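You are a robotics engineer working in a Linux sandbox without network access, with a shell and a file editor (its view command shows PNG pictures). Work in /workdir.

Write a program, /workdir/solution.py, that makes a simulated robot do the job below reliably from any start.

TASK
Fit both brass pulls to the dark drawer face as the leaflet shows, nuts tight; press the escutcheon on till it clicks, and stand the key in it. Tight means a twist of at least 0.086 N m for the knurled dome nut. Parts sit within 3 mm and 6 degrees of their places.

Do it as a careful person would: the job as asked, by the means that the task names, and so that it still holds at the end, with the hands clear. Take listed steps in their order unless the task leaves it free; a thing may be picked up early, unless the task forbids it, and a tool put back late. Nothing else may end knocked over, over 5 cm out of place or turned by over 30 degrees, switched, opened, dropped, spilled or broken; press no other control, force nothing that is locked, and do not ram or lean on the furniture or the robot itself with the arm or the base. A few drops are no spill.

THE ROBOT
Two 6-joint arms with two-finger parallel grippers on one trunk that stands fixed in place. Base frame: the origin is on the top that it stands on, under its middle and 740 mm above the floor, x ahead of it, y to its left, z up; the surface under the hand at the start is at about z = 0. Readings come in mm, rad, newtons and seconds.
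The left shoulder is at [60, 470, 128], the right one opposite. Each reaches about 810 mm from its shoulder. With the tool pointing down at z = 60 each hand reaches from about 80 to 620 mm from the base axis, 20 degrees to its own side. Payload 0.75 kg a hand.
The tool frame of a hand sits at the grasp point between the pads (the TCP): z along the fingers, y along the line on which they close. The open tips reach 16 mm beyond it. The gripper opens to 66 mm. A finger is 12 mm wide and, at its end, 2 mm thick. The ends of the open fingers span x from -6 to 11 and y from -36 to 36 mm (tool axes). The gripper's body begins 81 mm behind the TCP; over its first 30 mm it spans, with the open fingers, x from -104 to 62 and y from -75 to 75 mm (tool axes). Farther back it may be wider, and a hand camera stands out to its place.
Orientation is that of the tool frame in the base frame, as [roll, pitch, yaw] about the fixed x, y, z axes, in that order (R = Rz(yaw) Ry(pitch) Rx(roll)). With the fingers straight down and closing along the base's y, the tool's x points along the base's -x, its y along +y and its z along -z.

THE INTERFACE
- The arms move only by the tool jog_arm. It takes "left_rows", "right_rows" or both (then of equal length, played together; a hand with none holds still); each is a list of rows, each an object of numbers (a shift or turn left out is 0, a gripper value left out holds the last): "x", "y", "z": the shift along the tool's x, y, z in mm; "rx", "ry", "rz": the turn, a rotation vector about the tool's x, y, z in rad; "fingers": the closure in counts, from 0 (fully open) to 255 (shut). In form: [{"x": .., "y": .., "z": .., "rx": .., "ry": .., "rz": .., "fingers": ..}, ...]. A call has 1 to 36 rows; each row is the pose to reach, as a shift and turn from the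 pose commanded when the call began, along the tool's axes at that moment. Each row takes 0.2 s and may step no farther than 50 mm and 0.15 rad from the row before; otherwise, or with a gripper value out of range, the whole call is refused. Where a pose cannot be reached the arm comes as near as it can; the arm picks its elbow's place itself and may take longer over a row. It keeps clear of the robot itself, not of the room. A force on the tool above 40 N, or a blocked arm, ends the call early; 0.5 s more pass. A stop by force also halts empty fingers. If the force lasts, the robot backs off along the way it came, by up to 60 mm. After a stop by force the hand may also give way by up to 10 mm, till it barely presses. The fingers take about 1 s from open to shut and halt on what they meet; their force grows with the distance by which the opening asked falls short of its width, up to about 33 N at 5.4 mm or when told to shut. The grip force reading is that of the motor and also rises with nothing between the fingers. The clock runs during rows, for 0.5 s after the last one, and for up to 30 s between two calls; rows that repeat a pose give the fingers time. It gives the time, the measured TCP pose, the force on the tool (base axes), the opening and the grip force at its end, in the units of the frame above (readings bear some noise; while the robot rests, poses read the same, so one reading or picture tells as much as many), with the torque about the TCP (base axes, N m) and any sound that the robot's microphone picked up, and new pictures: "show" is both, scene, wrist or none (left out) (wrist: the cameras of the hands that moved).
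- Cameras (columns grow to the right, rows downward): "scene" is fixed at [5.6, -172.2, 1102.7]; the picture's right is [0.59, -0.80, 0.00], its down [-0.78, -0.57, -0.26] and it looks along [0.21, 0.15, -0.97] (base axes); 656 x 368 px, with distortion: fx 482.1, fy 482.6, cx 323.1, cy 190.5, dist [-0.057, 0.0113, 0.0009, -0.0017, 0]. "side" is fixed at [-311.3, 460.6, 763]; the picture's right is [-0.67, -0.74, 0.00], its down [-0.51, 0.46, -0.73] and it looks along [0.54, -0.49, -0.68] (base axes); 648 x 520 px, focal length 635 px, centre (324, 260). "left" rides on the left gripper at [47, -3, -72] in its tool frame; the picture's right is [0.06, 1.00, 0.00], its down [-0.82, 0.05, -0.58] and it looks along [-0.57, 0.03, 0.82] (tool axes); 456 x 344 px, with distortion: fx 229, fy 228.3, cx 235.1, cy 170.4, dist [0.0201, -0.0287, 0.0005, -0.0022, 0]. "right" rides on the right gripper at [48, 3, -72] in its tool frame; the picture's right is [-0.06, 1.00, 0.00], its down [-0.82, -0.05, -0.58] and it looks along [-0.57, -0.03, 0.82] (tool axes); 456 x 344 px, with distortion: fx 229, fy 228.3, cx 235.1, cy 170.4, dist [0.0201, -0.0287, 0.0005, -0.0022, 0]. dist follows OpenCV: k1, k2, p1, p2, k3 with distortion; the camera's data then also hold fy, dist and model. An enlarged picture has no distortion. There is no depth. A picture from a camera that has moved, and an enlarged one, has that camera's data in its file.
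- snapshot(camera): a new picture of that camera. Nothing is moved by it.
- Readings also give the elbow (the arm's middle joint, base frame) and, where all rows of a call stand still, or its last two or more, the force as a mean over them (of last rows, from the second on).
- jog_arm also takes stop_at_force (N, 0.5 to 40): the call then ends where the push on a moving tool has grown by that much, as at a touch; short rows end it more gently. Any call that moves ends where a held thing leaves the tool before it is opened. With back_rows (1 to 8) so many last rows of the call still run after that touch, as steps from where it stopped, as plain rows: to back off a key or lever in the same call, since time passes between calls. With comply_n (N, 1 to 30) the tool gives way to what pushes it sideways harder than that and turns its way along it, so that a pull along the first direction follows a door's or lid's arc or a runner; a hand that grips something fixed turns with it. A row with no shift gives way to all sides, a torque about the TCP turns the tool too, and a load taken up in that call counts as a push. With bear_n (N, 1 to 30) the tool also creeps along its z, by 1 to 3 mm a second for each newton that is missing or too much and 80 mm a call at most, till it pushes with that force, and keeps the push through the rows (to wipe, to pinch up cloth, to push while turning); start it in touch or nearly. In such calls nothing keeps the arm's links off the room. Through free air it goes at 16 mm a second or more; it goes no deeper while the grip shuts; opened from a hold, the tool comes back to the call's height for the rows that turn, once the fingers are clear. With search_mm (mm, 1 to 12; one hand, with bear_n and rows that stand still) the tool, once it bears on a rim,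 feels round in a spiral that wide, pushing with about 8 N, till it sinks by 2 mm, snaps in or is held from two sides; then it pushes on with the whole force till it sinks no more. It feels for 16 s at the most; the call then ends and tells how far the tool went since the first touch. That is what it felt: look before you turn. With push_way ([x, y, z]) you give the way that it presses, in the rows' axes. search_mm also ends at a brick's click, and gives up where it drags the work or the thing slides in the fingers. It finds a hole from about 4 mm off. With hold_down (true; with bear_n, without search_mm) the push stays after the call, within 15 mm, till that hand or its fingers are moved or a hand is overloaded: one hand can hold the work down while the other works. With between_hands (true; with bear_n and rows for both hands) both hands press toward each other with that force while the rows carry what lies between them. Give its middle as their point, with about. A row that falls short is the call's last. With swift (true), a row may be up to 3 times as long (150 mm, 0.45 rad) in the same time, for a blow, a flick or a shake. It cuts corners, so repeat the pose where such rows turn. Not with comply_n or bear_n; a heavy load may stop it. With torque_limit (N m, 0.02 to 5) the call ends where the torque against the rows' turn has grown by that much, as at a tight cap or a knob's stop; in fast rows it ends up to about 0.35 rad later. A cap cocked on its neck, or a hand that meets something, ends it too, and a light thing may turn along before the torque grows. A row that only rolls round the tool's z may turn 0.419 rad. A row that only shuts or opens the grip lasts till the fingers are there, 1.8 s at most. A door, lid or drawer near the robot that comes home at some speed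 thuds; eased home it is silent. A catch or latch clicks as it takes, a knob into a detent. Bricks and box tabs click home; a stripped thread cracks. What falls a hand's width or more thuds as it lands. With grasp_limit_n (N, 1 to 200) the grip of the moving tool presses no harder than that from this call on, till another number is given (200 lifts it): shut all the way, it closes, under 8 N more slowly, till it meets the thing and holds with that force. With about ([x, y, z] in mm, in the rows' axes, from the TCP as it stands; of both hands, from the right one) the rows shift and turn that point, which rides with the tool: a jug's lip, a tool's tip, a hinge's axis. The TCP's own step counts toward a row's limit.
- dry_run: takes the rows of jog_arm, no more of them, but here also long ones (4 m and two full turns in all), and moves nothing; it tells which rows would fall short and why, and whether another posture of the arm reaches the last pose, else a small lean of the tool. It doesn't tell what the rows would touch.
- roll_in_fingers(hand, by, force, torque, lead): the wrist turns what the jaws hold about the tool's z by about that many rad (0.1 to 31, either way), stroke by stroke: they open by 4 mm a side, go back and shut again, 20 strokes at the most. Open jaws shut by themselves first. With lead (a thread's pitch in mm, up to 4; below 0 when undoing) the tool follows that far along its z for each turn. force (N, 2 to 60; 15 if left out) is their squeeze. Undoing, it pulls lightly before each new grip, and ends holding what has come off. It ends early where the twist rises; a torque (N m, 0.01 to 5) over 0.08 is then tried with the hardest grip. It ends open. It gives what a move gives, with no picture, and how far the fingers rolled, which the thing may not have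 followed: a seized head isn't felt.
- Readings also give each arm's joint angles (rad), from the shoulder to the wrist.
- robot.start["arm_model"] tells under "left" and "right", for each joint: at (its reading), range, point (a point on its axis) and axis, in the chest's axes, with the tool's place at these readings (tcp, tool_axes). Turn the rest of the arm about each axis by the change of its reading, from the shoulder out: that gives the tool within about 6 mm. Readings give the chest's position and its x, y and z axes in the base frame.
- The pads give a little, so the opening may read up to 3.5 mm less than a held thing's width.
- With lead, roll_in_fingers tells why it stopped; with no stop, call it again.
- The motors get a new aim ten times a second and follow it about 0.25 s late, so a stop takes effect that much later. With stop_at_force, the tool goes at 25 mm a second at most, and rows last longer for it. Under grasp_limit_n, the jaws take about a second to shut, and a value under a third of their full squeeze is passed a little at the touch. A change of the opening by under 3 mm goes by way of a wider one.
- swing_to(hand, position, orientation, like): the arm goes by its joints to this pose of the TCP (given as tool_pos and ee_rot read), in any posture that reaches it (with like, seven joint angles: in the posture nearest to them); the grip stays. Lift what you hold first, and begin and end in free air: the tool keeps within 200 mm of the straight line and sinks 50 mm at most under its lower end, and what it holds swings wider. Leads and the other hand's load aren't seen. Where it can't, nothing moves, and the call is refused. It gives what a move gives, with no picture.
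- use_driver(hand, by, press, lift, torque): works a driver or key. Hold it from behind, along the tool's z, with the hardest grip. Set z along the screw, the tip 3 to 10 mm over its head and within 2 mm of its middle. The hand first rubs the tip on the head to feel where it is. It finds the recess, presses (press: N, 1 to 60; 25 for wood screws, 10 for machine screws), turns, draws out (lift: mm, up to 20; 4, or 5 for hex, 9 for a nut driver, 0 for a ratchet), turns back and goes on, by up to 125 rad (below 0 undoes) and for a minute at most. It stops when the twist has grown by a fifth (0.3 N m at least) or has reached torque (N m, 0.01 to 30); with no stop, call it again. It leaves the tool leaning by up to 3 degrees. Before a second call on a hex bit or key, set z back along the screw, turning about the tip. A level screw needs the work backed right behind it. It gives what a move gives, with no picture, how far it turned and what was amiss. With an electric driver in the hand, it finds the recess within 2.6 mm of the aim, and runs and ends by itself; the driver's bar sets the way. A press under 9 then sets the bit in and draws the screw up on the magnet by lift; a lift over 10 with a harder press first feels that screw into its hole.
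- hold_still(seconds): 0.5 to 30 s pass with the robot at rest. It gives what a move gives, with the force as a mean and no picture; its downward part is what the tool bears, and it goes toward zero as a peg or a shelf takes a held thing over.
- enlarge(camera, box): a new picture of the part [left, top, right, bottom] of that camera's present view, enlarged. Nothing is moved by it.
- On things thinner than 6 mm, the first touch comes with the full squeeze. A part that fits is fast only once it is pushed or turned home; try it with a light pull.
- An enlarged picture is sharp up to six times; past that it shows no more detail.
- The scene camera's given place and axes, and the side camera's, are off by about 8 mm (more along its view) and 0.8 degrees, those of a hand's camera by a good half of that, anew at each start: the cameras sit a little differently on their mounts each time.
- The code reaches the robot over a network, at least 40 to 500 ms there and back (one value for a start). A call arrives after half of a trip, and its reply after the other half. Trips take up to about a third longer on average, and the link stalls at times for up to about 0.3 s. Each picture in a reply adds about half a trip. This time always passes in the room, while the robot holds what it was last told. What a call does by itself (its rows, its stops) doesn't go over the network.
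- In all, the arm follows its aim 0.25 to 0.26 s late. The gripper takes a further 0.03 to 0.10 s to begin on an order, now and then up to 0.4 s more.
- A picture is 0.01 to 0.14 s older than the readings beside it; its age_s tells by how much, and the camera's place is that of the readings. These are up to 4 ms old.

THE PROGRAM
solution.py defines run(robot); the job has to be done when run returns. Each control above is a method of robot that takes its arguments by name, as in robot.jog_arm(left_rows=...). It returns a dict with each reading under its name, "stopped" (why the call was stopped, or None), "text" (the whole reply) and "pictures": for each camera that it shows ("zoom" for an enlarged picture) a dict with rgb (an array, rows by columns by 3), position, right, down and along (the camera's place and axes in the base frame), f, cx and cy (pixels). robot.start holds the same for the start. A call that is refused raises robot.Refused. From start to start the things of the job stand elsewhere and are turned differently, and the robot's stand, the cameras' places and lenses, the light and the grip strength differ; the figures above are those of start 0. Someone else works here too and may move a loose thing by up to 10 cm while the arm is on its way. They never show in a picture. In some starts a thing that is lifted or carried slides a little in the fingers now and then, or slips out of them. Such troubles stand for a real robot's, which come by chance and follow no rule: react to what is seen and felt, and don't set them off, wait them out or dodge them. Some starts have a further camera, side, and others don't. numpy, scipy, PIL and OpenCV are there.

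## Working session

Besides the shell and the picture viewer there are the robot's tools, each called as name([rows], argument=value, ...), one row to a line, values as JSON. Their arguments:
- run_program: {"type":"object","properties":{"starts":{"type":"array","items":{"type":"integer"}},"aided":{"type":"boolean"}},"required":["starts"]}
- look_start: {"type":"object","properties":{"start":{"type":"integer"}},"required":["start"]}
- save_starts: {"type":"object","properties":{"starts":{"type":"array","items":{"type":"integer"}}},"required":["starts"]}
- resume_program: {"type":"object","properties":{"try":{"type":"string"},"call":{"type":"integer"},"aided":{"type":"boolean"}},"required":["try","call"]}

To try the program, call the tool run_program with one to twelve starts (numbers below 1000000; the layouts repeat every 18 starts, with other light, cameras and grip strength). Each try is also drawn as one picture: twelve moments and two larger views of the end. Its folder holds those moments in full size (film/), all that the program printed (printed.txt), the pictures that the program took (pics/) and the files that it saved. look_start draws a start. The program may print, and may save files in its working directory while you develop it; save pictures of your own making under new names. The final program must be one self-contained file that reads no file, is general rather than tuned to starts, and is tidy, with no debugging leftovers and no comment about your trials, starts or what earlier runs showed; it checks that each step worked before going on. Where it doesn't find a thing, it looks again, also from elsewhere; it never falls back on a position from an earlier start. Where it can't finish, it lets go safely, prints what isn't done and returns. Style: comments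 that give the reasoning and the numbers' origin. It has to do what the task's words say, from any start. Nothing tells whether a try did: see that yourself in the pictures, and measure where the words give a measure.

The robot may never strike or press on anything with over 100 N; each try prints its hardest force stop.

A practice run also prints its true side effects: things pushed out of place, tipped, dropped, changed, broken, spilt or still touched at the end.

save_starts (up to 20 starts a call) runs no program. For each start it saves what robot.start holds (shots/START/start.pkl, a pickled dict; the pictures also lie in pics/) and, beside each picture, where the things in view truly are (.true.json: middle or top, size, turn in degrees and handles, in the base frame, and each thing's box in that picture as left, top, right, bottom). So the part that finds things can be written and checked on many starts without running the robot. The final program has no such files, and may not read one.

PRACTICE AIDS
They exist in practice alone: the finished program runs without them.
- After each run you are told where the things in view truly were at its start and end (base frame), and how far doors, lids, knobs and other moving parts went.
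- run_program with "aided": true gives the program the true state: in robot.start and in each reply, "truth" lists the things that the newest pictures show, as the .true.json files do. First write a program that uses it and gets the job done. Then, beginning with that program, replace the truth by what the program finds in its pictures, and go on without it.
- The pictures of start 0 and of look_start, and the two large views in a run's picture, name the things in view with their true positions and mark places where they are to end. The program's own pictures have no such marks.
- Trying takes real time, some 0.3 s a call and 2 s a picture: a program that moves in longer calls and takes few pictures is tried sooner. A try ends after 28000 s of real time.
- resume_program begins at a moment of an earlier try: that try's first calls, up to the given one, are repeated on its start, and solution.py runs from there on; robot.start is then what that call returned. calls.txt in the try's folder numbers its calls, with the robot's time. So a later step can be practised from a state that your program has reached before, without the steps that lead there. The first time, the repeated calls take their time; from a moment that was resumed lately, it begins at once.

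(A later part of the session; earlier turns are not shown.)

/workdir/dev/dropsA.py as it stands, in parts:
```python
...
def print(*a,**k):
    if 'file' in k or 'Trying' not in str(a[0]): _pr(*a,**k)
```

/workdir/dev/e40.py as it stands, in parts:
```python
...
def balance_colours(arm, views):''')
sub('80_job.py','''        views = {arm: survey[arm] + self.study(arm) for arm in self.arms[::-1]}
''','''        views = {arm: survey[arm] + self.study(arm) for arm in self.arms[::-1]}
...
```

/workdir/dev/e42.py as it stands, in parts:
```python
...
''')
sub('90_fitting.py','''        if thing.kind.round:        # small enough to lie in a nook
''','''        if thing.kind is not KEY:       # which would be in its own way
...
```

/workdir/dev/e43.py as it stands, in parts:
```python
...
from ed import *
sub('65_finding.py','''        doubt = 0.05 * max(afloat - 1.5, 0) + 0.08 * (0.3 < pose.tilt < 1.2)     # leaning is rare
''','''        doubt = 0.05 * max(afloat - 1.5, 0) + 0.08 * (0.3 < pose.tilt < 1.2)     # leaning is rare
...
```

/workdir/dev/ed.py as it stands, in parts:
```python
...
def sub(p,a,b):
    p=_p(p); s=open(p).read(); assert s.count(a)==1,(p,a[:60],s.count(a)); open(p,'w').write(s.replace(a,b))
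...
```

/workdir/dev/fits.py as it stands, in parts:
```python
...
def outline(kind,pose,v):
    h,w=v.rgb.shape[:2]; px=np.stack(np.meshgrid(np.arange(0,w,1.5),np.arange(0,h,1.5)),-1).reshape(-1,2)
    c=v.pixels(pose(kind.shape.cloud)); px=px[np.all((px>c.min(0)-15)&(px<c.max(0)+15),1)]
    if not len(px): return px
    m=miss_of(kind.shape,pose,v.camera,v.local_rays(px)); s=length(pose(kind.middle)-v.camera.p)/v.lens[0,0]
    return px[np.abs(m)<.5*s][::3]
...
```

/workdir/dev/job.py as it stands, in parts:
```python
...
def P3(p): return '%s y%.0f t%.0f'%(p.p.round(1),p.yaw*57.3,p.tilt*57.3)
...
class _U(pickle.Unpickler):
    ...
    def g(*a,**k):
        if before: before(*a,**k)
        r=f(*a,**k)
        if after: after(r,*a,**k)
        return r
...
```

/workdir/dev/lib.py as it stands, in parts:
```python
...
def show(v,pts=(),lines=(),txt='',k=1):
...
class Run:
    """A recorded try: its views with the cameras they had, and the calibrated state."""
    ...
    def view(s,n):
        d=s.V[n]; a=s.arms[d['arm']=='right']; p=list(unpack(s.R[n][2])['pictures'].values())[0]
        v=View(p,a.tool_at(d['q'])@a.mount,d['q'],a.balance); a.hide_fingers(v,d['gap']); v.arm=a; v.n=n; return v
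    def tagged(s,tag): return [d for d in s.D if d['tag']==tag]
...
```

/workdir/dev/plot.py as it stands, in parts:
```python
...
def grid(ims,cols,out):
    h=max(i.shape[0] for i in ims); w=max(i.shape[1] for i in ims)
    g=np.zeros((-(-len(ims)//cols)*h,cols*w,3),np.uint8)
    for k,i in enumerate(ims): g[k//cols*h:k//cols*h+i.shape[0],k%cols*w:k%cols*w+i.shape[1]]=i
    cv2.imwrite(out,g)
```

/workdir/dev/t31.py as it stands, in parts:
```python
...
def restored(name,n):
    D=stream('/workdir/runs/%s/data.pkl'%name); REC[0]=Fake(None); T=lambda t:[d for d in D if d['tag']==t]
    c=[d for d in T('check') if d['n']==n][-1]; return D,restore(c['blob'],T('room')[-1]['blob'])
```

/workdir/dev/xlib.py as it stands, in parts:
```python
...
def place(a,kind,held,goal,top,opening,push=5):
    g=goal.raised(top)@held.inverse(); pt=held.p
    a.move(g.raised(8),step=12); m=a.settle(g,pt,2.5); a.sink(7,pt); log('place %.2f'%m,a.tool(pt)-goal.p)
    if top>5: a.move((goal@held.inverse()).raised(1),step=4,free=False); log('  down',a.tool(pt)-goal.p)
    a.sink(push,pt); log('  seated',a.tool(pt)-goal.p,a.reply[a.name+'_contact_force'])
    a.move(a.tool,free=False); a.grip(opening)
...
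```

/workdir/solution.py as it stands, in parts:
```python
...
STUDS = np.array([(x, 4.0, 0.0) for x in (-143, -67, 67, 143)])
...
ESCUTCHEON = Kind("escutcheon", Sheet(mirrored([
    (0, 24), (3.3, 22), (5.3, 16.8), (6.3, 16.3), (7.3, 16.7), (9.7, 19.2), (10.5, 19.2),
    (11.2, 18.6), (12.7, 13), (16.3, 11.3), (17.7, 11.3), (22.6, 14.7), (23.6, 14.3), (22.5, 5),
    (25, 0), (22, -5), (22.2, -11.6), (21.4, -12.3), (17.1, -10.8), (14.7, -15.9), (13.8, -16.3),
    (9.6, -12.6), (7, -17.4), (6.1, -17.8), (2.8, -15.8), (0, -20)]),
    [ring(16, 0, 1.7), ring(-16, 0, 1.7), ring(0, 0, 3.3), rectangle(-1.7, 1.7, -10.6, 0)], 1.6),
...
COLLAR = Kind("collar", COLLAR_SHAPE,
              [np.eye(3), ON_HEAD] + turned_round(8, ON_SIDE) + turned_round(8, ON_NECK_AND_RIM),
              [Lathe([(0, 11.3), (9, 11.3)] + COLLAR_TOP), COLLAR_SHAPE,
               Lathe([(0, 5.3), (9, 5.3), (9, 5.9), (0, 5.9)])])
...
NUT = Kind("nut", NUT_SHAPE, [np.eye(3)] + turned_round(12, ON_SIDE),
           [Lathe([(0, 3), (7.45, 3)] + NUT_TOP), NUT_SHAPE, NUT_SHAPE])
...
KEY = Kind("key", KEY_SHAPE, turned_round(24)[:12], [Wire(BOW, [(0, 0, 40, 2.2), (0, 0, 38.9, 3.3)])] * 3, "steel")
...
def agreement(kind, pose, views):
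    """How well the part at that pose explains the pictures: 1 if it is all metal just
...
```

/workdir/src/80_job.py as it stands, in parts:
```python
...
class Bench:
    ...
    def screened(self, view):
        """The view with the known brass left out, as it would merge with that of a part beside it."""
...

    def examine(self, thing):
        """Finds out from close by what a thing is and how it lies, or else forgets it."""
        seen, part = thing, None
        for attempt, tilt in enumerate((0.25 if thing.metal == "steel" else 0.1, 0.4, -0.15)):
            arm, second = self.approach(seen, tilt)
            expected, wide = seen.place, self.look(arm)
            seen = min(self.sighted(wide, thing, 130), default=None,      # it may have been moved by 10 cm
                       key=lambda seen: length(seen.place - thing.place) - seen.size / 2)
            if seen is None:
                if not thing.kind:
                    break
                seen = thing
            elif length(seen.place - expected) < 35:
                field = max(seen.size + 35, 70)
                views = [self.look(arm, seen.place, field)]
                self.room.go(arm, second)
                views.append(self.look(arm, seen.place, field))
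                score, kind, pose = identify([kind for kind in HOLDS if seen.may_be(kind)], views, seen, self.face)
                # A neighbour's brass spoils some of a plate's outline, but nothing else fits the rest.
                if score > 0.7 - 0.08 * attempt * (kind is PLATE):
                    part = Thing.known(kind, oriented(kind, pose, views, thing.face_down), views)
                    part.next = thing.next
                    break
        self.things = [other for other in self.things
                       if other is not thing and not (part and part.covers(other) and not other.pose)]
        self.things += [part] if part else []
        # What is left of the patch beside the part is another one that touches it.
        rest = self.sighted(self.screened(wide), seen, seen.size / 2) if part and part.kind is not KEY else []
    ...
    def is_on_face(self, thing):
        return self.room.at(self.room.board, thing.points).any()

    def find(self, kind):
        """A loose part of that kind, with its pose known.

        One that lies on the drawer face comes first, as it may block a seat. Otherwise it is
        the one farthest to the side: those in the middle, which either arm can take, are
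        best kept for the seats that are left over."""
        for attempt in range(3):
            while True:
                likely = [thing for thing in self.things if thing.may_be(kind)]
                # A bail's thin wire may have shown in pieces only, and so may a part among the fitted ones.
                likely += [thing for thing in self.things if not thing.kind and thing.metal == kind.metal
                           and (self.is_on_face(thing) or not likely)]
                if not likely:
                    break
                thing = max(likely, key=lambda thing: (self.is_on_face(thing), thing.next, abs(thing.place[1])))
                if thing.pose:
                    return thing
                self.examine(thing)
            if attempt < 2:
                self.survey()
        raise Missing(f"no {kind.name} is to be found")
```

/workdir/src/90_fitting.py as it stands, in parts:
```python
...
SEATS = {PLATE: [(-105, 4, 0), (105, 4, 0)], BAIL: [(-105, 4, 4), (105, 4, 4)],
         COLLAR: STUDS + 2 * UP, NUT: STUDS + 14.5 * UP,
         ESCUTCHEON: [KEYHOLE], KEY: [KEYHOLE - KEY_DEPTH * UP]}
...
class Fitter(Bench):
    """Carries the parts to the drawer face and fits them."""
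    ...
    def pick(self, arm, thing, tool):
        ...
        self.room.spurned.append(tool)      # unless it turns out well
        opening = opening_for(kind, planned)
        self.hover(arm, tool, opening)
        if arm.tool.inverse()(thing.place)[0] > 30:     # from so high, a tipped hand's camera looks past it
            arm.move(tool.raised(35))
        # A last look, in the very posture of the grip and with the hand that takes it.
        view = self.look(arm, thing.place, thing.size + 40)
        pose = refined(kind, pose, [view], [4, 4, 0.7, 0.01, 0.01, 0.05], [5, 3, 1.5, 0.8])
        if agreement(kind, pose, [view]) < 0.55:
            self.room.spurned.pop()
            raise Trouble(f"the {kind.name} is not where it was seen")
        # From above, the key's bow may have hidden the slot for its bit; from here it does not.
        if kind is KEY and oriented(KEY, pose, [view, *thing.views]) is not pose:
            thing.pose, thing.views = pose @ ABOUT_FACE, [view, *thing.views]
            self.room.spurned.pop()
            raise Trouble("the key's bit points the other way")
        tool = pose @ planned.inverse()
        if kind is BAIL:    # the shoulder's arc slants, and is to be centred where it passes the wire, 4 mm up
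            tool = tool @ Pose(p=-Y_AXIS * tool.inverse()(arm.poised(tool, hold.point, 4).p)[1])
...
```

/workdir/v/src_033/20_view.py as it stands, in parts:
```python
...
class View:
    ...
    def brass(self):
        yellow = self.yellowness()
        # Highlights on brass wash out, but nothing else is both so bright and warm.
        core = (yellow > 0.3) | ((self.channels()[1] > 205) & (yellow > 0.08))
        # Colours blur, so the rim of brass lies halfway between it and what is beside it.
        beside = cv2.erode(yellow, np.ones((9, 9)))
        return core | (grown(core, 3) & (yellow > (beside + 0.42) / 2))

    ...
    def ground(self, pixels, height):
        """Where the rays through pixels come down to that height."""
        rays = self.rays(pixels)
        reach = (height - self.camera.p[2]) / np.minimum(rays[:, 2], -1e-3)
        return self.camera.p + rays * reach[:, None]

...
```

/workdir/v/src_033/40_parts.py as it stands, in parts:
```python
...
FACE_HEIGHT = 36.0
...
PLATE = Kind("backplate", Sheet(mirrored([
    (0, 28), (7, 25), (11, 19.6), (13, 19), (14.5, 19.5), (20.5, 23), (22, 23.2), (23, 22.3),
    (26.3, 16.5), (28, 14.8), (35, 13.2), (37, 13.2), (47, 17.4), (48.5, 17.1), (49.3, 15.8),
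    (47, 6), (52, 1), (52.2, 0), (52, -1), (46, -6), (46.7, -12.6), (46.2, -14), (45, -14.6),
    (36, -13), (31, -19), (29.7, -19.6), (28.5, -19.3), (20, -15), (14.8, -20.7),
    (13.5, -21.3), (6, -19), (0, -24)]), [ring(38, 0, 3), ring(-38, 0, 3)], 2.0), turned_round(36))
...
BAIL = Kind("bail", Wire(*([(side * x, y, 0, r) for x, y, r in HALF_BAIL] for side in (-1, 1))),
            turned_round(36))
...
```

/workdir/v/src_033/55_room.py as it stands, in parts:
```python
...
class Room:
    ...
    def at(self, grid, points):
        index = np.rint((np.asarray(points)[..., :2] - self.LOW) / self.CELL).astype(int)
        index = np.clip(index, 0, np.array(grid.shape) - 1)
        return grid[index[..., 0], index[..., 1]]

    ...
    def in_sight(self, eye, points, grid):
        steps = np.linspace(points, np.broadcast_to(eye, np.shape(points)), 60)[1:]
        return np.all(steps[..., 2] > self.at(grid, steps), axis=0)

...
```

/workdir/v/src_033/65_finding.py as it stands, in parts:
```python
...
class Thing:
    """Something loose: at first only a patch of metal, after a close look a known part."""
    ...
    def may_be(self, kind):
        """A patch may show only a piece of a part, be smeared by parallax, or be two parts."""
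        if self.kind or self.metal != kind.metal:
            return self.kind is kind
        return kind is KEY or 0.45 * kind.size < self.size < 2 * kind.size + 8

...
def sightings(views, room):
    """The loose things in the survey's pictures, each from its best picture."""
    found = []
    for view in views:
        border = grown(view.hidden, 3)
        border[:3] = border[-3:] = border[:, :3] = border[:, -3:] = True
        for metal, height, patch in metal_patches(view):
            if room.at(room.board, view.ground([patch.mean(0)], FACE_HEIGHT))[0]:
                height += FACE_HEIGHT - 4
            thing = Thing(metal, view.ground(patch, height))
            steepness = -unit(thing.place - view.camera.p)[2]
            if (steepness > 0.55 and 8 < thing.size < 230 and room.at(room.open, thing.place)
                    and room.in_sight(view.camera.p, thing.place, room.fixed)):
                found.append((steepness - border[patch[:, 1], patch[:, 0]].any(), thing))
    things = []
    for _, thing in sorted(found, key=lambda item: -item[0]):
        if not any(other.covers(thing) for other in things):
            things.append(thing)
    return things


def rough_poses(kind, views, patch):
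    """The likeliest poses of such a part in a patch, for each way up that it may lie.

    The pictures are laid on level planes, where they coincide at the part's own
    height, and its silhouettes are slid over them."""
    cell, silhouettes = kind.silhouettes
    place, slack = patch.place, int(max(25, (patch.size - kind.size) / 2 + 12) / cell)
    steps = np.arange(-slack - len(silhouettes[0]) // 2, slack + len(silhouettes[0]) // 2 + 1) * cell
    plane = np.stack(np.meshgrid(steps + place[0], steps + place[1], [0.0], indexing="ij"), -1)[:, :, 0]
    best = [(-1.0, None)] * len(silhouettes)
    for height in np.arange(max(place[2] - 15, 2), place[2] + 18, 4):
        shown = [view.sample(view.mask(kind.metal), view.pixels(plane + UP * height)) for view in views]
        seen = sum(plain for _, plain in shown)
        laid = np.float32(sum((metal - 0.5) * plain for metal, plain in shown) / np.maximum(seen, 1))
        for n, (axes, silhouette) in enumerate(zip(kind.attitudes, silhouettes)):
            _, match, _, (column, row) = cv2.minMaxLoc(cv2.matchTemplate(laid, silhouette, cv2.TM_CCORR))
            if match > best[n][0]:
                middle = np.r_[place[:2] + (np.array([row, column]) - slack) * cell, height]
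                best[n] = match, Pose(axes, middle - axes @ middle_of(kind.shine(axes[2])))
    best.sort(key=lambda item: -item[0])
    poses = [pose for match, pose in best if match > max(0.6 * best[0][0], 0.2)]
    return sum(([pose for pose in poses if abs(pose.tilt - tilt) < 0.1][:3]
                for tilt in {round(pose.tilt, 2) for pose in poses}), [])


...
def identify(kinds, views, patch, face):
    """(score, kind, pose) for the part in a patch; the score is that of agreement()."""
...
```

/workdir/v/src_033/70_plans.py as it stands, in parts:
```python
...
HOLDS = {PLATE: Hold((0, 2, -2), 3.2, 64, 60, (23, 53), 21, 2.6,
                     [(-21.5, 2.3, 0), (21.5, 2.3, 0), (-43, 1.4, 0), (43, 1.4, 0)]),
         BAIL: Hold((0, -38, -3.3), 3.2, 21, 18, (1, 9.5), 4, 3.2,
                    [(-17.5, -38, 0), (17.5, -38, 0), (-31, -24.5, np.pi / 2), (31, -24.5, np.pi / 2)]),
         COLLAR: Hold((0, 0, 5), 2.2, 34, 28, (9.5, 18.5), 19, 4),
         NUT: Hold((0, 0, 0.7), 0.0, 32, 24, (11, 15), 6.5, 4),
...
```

```bash
cd /workdir && sed -n 37,215p src/70_plans.py; grep -n -A12 'def in_sight' src/55_room.py; sed -n 83,100p src/55_room.py
```

```text
# The hand tips this far about its closing line before its body comes near the bench.
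TILTS = (-0.62, -0.55, -0.45, -0.25, 0.0, 0.25, 0.5, 0.62, 0.7, 0.77)
# To turn a sheet over it tips much farther, and has to stay higher for that.
OVERTURNING = (-1.7, -1.5, -1.35, 1.35, 1.5, 1.7)
# Where the round parts' widest band is, and how far from upright parts still fall upright:
# collar and nut would tip over at 27 and 51 degrees, going by their base and centre of mass.
WAIST = {COLLAR: 8.9, NUT: 5.0}
RIGHTS_ITSELF = {COLLAR: 0.26, NUT: 0.46, PLATE: 1.2, BAIL: 0.5, ESCUTCHEON: 1.2}
ASTRIDE = 5.0           # the fingers' gap for sliding a part
NUT_SWING = 2.7         # the wrist rolls this far to either side of its middle


def placed(axes, point, place):
    """The pose with these axes that has its point at the place."""
    return Pose(axes, place - axes @ point)


def lowest_tip(tool, gap):
    return tool(finger_points(gap, [0]))[:, 2].min()


def between_pads(kind, held):
    """y and z of what lies between the pads, of a part that has this pose in the tool frame."""
    x, y, z = held(kind.shape.cloud).T
    between = (np.abs(x - 3.2) < 6) & (np.abs(y) < HOLDS[kind].opening / 2)
    return y[between], z[between]


def opening_for(kind, held):
    """The gap for taking a part so. A plate is narrower toward its ends."""
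    needed = 2 * np.abs(between_pads(kind, held)[0]).max(initial=0) + 13
    return min(HOLDS[kind].opening, needed if kind is PLATE else np.inf)


def bite(kind, held):
    """How far both pads reach down past the places where they meet the part."""
    y, z = between_pads(kind, held)
    return TIPS - max(z[y > y.max() - 0.3].min(), z[y < y.min() + 0.3].min()) if len(y) else 0.0


def sunk(kind, pose, tool):
    """How far the open fingertips would be in the bench, tray or drawer face under a part."""
    lowest = kind.lowest(pose)
    floor = max(height for height in (0, TRAY_HEIGHT, FACE_HEIGHT) if height < max(lowest, 0) + 3)
    return (lowest if lowest < floor + 3 else floor) - lowest_tip(tool, opening_for(kind, tool.inverse() @ pose))


def square_grips(kind, pose):
    """The (cost, tool pose) of every hold in which a part that lies so can be fitted."""
    hold = HOLDS[kind]
    if kind is KEY:
        # Across the bow, with the tips 6 mm past its middle, so that the camera has the
        # key's whole outline. Tipping the hand adds to the reach.
        return [(4 * abs(tilt), placed(pose.R @ hand_axes(yaw, tilt), hold.point - 6 * UP, pose(hold.tips)))
                for yaw in (0, np.pi) for tilt in (0, -0.2, -0.35, -0.45, -0.55, -0.65)]
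    if not kind.round:
        return [(0, placed(pose.R @ hand_axes(yaw, 0), hold.point, pose(hold.tips)))
                for yaw in (0, np.pi) if pose.tilt < 1]
    return [(0, placed(hand_axes(yaw, 0), hold.point, pose(hold.tips))) for yaw in AROUND if pose.tilt < 0.2]


def tipped_grips(kind, pose):
    """The same for holds that only serve to move a part on the bench.

    The hand tips about its closing line: to lean away from the mast or the leaflet,
    or to turn over a part that is not upright. Where there is no room for that, the
    fingers take the part at another place or heading, or the hand leans a little
    along its closing line."""
    hold = HOLDS[kind]
    if kind is KEY:
        return []
    if not kind.round:
        found, pose = [], kind.overturned(pose) if pose.tilt > 2 else pose
        tips = [(tilt, 0) for tilt in TILTS[:7]] + [(0, lean) for lean in (-0.2, -0.13, 0.13, 0.2)]
        # A part that leans is taken with the hand more level than it, so that the upper
        # finger is sure to reach it. A sheet's lower edge is then squeezed toward the
        # fingertip, so for sheets it is by 3 degrees only.
        shares = [0] if pose.tilt < 0.12 else [0, 0.5, 1] if kind is BAIL else [0.05 / pose.tilt]
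        for (x, y, heading), yaw, (tilt, lean), share in product(
                [(*hold.tips[:2], 0), *hold.others], (0, np.pi), tips, shares):
            axes = (turn(share * turn_of(aligning(pose.R[:, 2], UP))) @ pose.R
                    @ hand_axes(yaw + heading, tilt) @ turn(X_AXIS * lean))
            tool = placed(axes, (3.2 + 3 * np.sign(tilt), 0, TIPS), pose((x, y, hold.tips[2])))
            found.append((3 * abs(tilt) + (6 + 60 * pose.tilt) * abs(lean) + (x / 25) ** 2 + 0.3 * share,
                          tool.raised(-abs(axes[:, 1] @ pose.R[:, 2]) * hold.shut[1] / 2)))
        return found
    heading = angle_about(UP, X_AXIS, pose.R[:, 2])
    if 0.2 < pose.tilt < 2.9:
        turns = [(0, heading + yaw, tilt) for yaw in (0, np.pi) for tilt in TILTS]
        turns += [(5, heading + yaw, 0) for yaw in np.radians([-135, -90, -45, 45, 90, 135])]
    else:
        turns = [(0, yaw, tilt) for yaw in AROUND for tilt in TILTS]
    return [(cost + 3 * abs(tilt), waist_grip(kind, pose, yaw, tilt)) for cost, yaw, tilt in turns]


def cramped_grips(kind, pose):
    """The same for a round part in a nook, drawn at random. The part may be 2.5 mm off the
    middle of the 10 mm pads, and 5 mm nearer to one of them, which leaves it 3 mm of room."""
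    return [(3 * abs(tilt) + abs(x) + abs(y) / 3, waist_grip(kind, pose, yaw, tilt, x, y))
            for yaw, tilt, x, y in DICE.uniform(-1, 1, (2000 * kind.round, 4)) * (np.pi, 0.6, 2.5, 5)]


def waist_grip(kind, pose, yaw, tilt, x=0.0, y=0.0):
    """The tool's pose with the fingertips 4 mm past a round part's waist, if the ground lets them."""
    tool = placed(hand_axes(yaw, tilt), (3.2 + x, y, TIPS - 4), pose(UP * WAIST[kind]))
    return tool.raised(max(kind.lowest(pose) + 1 - lowest_tip(tool, 0), 0))


def is_square(held):
    """Whether a part's top faces the palm, going by its pose in the tool frame."""
    return angle_between(held.R[:, 2], -UP) < 0.2


def clutter(thing, tool):
    """How unlike the ground round the part it looks where the fingertips would land."""
    landing = tool(finger_points(HOLDS[thing.kind].opening, [0]))
    around = thing.place + np.c_[ring(0, 0, thing.radius), np.zeros(24)]
    costs = [0.0]
    for view in thing.views:
        (usual, _), (found, plain) = (view.sample(view.hues, view.pixels(p)) for p in (around, landing))
        costs += list(np.abs(found - np.median(usual, axis=0)).sum(1)[plain])
    return 6 * float(np.mean(costs))


def ways_to_take(room, arms, thing, grips):
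    """The (cost, arm, tool pose) of those grips that an arm can get."""
    kind, hold, ways = thing.kind, HOLDS[thing.kind], []
    for cost, tool in grips(kind, thing.pose):
        if kind is not KEY:             # which would be in its own way
            tool = tool.raised(max(sunk(kind, thing.pose, tool), 0))
            cost += room.finger_squeeze(tool, (hold.opening, hold.shut[0])) + clutter(thing, tool)
        if kind in FLAT:
            depth = bite(kind, tool.inverse() @ thing.pose)
            cost += np.inf if depth < 0.8 else 4 * max(1.6 - depth, 0)
        if cost < np.inf and not room.spurns(tool):
            ways += [(cost + room.squeeze(arm, tool, 20), arm, tool) for arm in arms]
    return [way for way in ways if way[0] < np.inf]


def seating(arm, kind, held, seat):
    """The tool's pose that has the part, held so in the tool frame, on its seat."""
    if not kind.round:
        return seat @ held.inverse()
    heading = angle_about(UP, X_AXIS, seat.p - arm.shoulder)
    return placed(hand_axes(heading + NUT_SWING * (kind is NUT), 0), held.p, seat.p)


def direct_plan(room, thing, ways, seats):
    """The best (cost, arm, tool pose, seat) that takes a part straight to a seat, or None."""
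    kind, plans = thing.kind, []
    for (cost, arm, tool), seat in product(ways, seats):
        there = seating(arm, kind, tool.inverse() @ thing.pose, seat)
        cost += room.squeeze(arm, there, HOLDS[kind].entry + 10) + length(seat.p - thing.place) / 50
        plans.append((cost, arm, tool, seat))
    return min((plan for plan in plans if plan[0] < np.inf), key=lambda plan: plan[0], default=None)


def sliding_plan(room, arms, kind, pose):
    """The best (arm, tool pose, shift) for drawing a part out of a nook where the open
    fingers do not fit. The nearly shut fingertips rest on its top, astride its highest point."""
    cloud = pose(kind.shape.cloud)
    top = pose(UP * WAIST[kind] if kind.round else HOLDS[kind].tips)
    top[2] = cloud[np.linalg.norm((cloud - top)[:, :2], axis=1) < 5, 2].max()
    core = 0.6 * thinned(cloud, 60) + 0.4 * pose(kind.middle)       # its rim may touch a wall already
    shifts = []
    for shift in np.c_[ring(0, 0, 30, 12), np.zeros(12)]:
        if room.at(room.close, np.linspace(core, core + shift, 6)[1:]).max() < cloud[:, 2].min() + 4:
            ways = ways_to_take(room, arms, Thing.known(kind, pose.moved(shift)), tipped_grips)
            shifts.append((50 / (len(ways) + 2) + 40 / (room.at(room.space, top + shift) + 5), shift))
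    plans = []
    for (cost, shift), facing, tilt, lean, ahead in product(
            shifts, (1, -1), np.arange(-5, 6) * 0.12, np.arange(-3, 4) * 0.14, (-2, 0, 2)):
        # Friction alone does not draw it, so the hand goes along its closing line.
        axes = hand_axes(angle_about(UP, Y_AXIS, facing * shift), tilt) @ turn(X_AXIS * lean)
        tool = placed(axes, PADS_MIDDLE + ahead * X_AXIS, top)
        cost += 10 * (abs(tilt) + abs(lean)) + abs(ahead) + 3 * DICE.random()
        squeeze = sum(room.finger_squeeze(end, [ASTRIDE]) for end in (tool, tool.moved(shift)))
        if squeeze < 7:     # the fingers may brush a wall, but must not come down on top of it
            plans.append((cost + squeeze, tool, shift))
170:    def in_sight(self, eye, points, grid):
171-        steps = np.linspace(points, np.broadcast_to(eye, np.shape(points)), 60)[1:]
172-        return np.all(steps[..., 2] > self.at(grid, steps), axis=0)
173-
174-    # -- getting about
175-
176-    def perch(self, arm, pose):
177-        """The pose raised as little as will put it in free air."""
178-        heights = np.arange(0, 100, 12)
179-        margins = np.array([self.margins(arm, np.clip(arm.solve(pose.raised(height)), LOWEST, HIGHEST))
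180-                            for height in heights])
181-        return pose.raised(heights[np.argmax(np.minimum(margins[:, 0], 18) + 100 * (margins[:, 1] > 18))])
182-
        board = (np.abs(x) < FACE_HALF[0] + 1) & (np.abs(y) < FACE_HALF[1] + 1)
        cleats = (np.abs(np.abs(x) - 130) < 20) & (np.abs(y) < 72)      # four blocks, 30 mm high, hold it
        self.board = board
        self.bare &= ~board & ~cleats
        self.leaflet = self.slope((bench == 0) & (paper > 0.4 * seen) & (y > 60) & ~walls)
        self.fixed = np.max([self.robot, TALL * walls, FACE_HEIGHT * board, 30.0 * cleats, self.leaflet]
                            + [self.disc(face(stud), 10, FACE_HEIGHT + 29) for stud in STUDS], axis=0)
        # Where a loose part may lie: on the bench or a tray, within reach.
        self.open = (self.fixed == 0) & (self.x > -30) & (self.x < 600) & (x > -670)
        # Trays with their rests, and the things lying at the back, stay under 28 mm.
        self.low = 28.0 * ((bench == 0) & (seen > 0) & ~self.bare & (self.x > 100))

    def slope(self, paper):
        """The leaflet's heights: from its front edge it leans back at 54 degrees, up to 265 mm."""
        found = patches(opened(closed(paper, 9), 7), 2000)
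        if not found:
            raise Trouble("the leaflet is not in view, so the way round it is unknown")
        mask = np.zeros(paper.shape, np.uint8)
```

```bash
cd /workdir && python - <<'E'
import sys; sys.path.insert(0,'dev')
from ed import *
f='65_finding.py'
sub(f,'''            if room.at(room.board, view.ground([patch.mean(0)], FACE_HEIGHT))[0]:
                height += FACE_HEIGHT - 4
            thing = Thing(metal, view.ground(patch, height))
''','''            on_face = room.at(room.board, view.ground([patch.mean(0)], FACE_HEIGHT))[0]
            thing = Thing(metal, view.ground(patch, height + on_face * (FACE_HEIGHT - 4)))
''')
sub(f,'''                    and room.in_sight(view.camera.p, thing.place, room.fixed)):''',
'''                    and (on_face or room.in_sight(view.camera.p, thing.place, room.fixed))):''')
sub(f,"int(max(25, (patch.size - kind.size) / 2 + 12) / cell)","int(max(25, abs(patch.size - kind.size) / 2 + 12) / cell)")
f='80_job.py'
sub(f,'''    def examine(self, thing):
        """Finds out from close by what a thing is and how it lies, or else forgets it."""
''','''    def examine(self, thing, wanted=None):
        """Finds out from close by what a thing is and how it lies, or else forgets it.

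        What lies on the drawer face is the wanted part, which has fallen there. The
        patch may be only a piece of it, with the rest lost against the fitted brass."""
''')
sub(f,'''                field = max(seen.size + 35, 70)
''','''                kinds, field = [kind for kind in HOLDS if seen.may_be(kind)], max(seen.size + 35, 70)
                if wanted and self.is_on_face(seen):
                    kinds, field = [wanted], max(field, 2 * wanted.size - seen.size + 10)
''')
sub(f,"identify([kind for kind in HOLDS if seen.may_be(kind)], views, seen, self.face)","identify(kinds, views, seen, self.face)")
sub(f,'''                # A neighbour's brass spoils some of a plate's outline, but nothing else fits the rest.
                if score > 0.7 - 0.08 * attempt * (kind is PLATE):''','''                # Neighbours spoil or hide some of a big part's outline, but nothing else fits the rest.
                if score > 0.7 - 0.08 * attempt * (kind in (PLATE, BAIL)):''')
sub(f,'''                    return thing
                self.examine(thing)
''','''                    return thing
                self.examine(thing, kind)
''')
sub(f,"return self.room.at(self.room.board, thing.points).any()","return self.room.at(self.room.board, thing.place)")
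E
cat > dev/t73.py <<'E'
import sys; sys.path.insert(0,'dev')
from t31 import *
import fits
ims=[]
for name,chk,cases in [('037_start2',186,[(234,),(239,),(235,237),(240,242)]),('037_start17',237,[(316,),(317,319),(331,)]),('037_start1',358,[(405,)])]:
    r=Run(name); n=max(d['n'] for d in r.tagged('check') if d['n']<=chk+3); D,b=restored(name,n)
    for ns in cases:
        ns=[min(r.V,key=lambda k:abs(k-m)) for m in ns]
        vs=[b.screened(r.view(m)) for m in ns]
        if vs[0].zoom<1.1: pieces=[t for t in sightings(vs,b.room) if b.is_on_face(t)]
        if not pieces: print(name,ns,'none'); continue
        p=pieces[0]; t=time.time(); sc,k,pose=identify([BAIL],vs,p,b.face)
        print(name,ns,[(*t.place[:2].round(),round(t.size)) for t in pieces],'%.2f'%sc,pose and P3(pose),'%.1fs'%(time.time()-t))
        ims.append(show(vs[0],[fits.outline(BAIL,pose,vs[0])] if pose else [],txt='%s %s %.2f'%(name,ns,sc)))
grid(ims,4,'v/o.png')
E
python dev/t73.py
```

```text
037_start2 [234] [(np.float64(290.0), np.float64(-89.0), 12), (np.float64(310.0), np.float64(-43.0), 25)] 0.71 [304.1 -70.6  45.7] y-120 t13 0.6s
037_start2 [239] [(np.float64(289.0), np.float64(-89.0), 14), (np.float64(304.0), np.float64(-40.0), 33)] 0.75 [304.1 -70.1  40.1] y-120 t3 0.4s
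037_start2 [235, 237] [(np.float64(289.0), np.float64(-89.0), 14), (np.float64(304.0), np.float64(-40.0), 33)] 0.00 None 0.1s
037_start2 [240, 242] [(np.float64(289.0), np.float64(-89.0), 14), (np.float64(304.0), np.float64(-40.0), 33)] 0.97 [303.8 -70.2  38.3] y-120 t5 0.3s
037_start17 [316] [(np.float64(253.0), np.float64(98.0), 34), (np.float64(269.0), np.float64(121.0), 13), (np.float64(299.0), np.float64(78.0), 16)] 0.72 [287.3  99.7  39.1] y-52 t2 0.5s
037_start17 [317, 319] [(np.float64(253.0), np.float64(98.0), 34), (np.float64(269.0), np.float64(121.0), 13), (np.float64(299.0), np.float64(78.0), 16)] 0.99 [286.8  99.7  41.4] y-52 t4 0.4s
037_start17 [331] [(np.float64(247.0), np.float64(90.0), 20), (np.float64(300.0), np.float64(76.0), 16)] 0.00 None 0.2s
037_start1 [405] [(np.float64(316.0), np.float64(40.0), 72)] 0.73 [330.4  37.4  38.6] y-96 t3 0.4s
```

View /workdir/v/o.png

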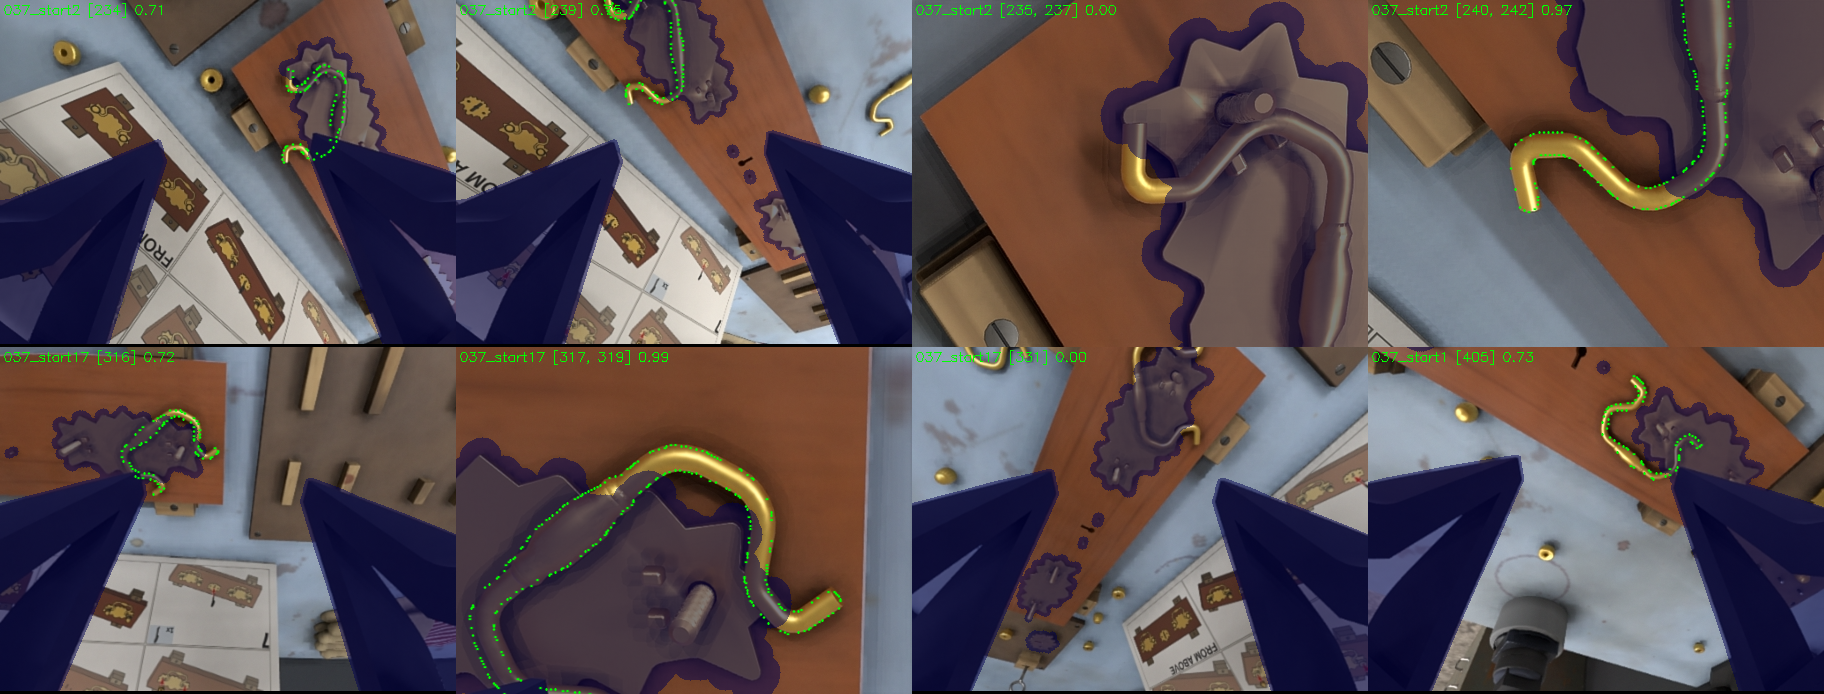

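```bash
cd /workdir && python - <<'E'
import sys; sys.path.insert(0,'dev')
from ed import *
sub('65_finding.py',"if match > max(0.6 * best[0][0], 0.2)]","if match > max(0.6 * best[0][0], 0.12)]")
sub('90_fitting.py','''        if agreement(kind, pose, [view]) < 0.55:
            self.room.spurned.pop()
''','''        # Of a part that lies among the fitted ones, the fingers may hide all that showed.
        if agreement(kind, pose, [view]) < 0.55 and not self.is_on_face(thing):
            self.room.spurned.pop()
''')
E
python dev/t73.py | cut -c1-30,100-; grep -n '^STUDS' src/*.py
cat > dev/dropsB.py <<'E'
def plan_drops(r): return {('bail',2):r.random()<.5,('bail',1):True,('collar',2):True,('nut',1):True}
for k in (ESCUTCHEON,KEY): SEATS.pop(k)
SEATS[COLLAR]=SEATS[COLLAR][np.argsort(-STUDS[:,0])[:2]]; SEATS[NUT]=SEATS[NUT][np.argsort(-STUDS[:,0])[1:2]]
Fitter.has_clicked=lambda s:True
_pr=print
def print(*a,**k):
    if 'file' in k or 'Giving' in str(a[0]) or 'Error' in str(a[0]): _pr(*a,**k)
E
python dev/build.py dev/job.py dev/drops.py dev/dropsB.py && python -c "
import runpy; g=runpy.run_path('solution.py'); print({k.name:v for k,v in g['SEATS'].items()})"
```

```text
037_start2 [234] [(np.float64(, 25)] 0.71 [304.1 -70.6  45.7] y-120 t13 0.5s
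037_start2 [239] [(np.float64(, 33)] 0.75 [304.1 -70.1  40.1] y-120 t3 0.3s
037_start2 [235, 237] [(np.flo40.0), 33)] 0.71 [310.1 -99.9  39.5] y-34 t17 0.5s
037_start2 [240, 242] [(np.flo40.0), 33)] 0.97 [303.8 -70.2  38.3] y-120 t5 0.3s
037_start17 [316] [(np.float64, 13), (np.float64(299.0), np.float64(78.0), 16)] 0.72 [287.3  99.7  39.1] y-52 t2 0.4s
037_start17 [317, 319] [(np.fl21.0), 13), (np.float64(299.0), np.float64(78.0), 16)] 0.99 [286.8  99.7  41.4] y-52 t4 0.4s
037_start17 [331] [(np.float64 16)] 0.75 [287.1  99.7  37.8] y-52 t10 0.5s
037_start1 [405] [(np.float64(
src/40_parts.py:11:STUDS = np.array([(x, 4.0, 0.0) for x in (-143, -67, 67, 143)])
2822 lines
{'backplate': [(-105, 4, 0), (105, 4, 0)], 'bail': [(-105, 4, 4), (105, 4, 4)], 'collar': array([[143.,   4.,   2.],
       [ 67.,   4.,   2.]]), 'nut': array([[67. ,  4. , 14.5]])}
```

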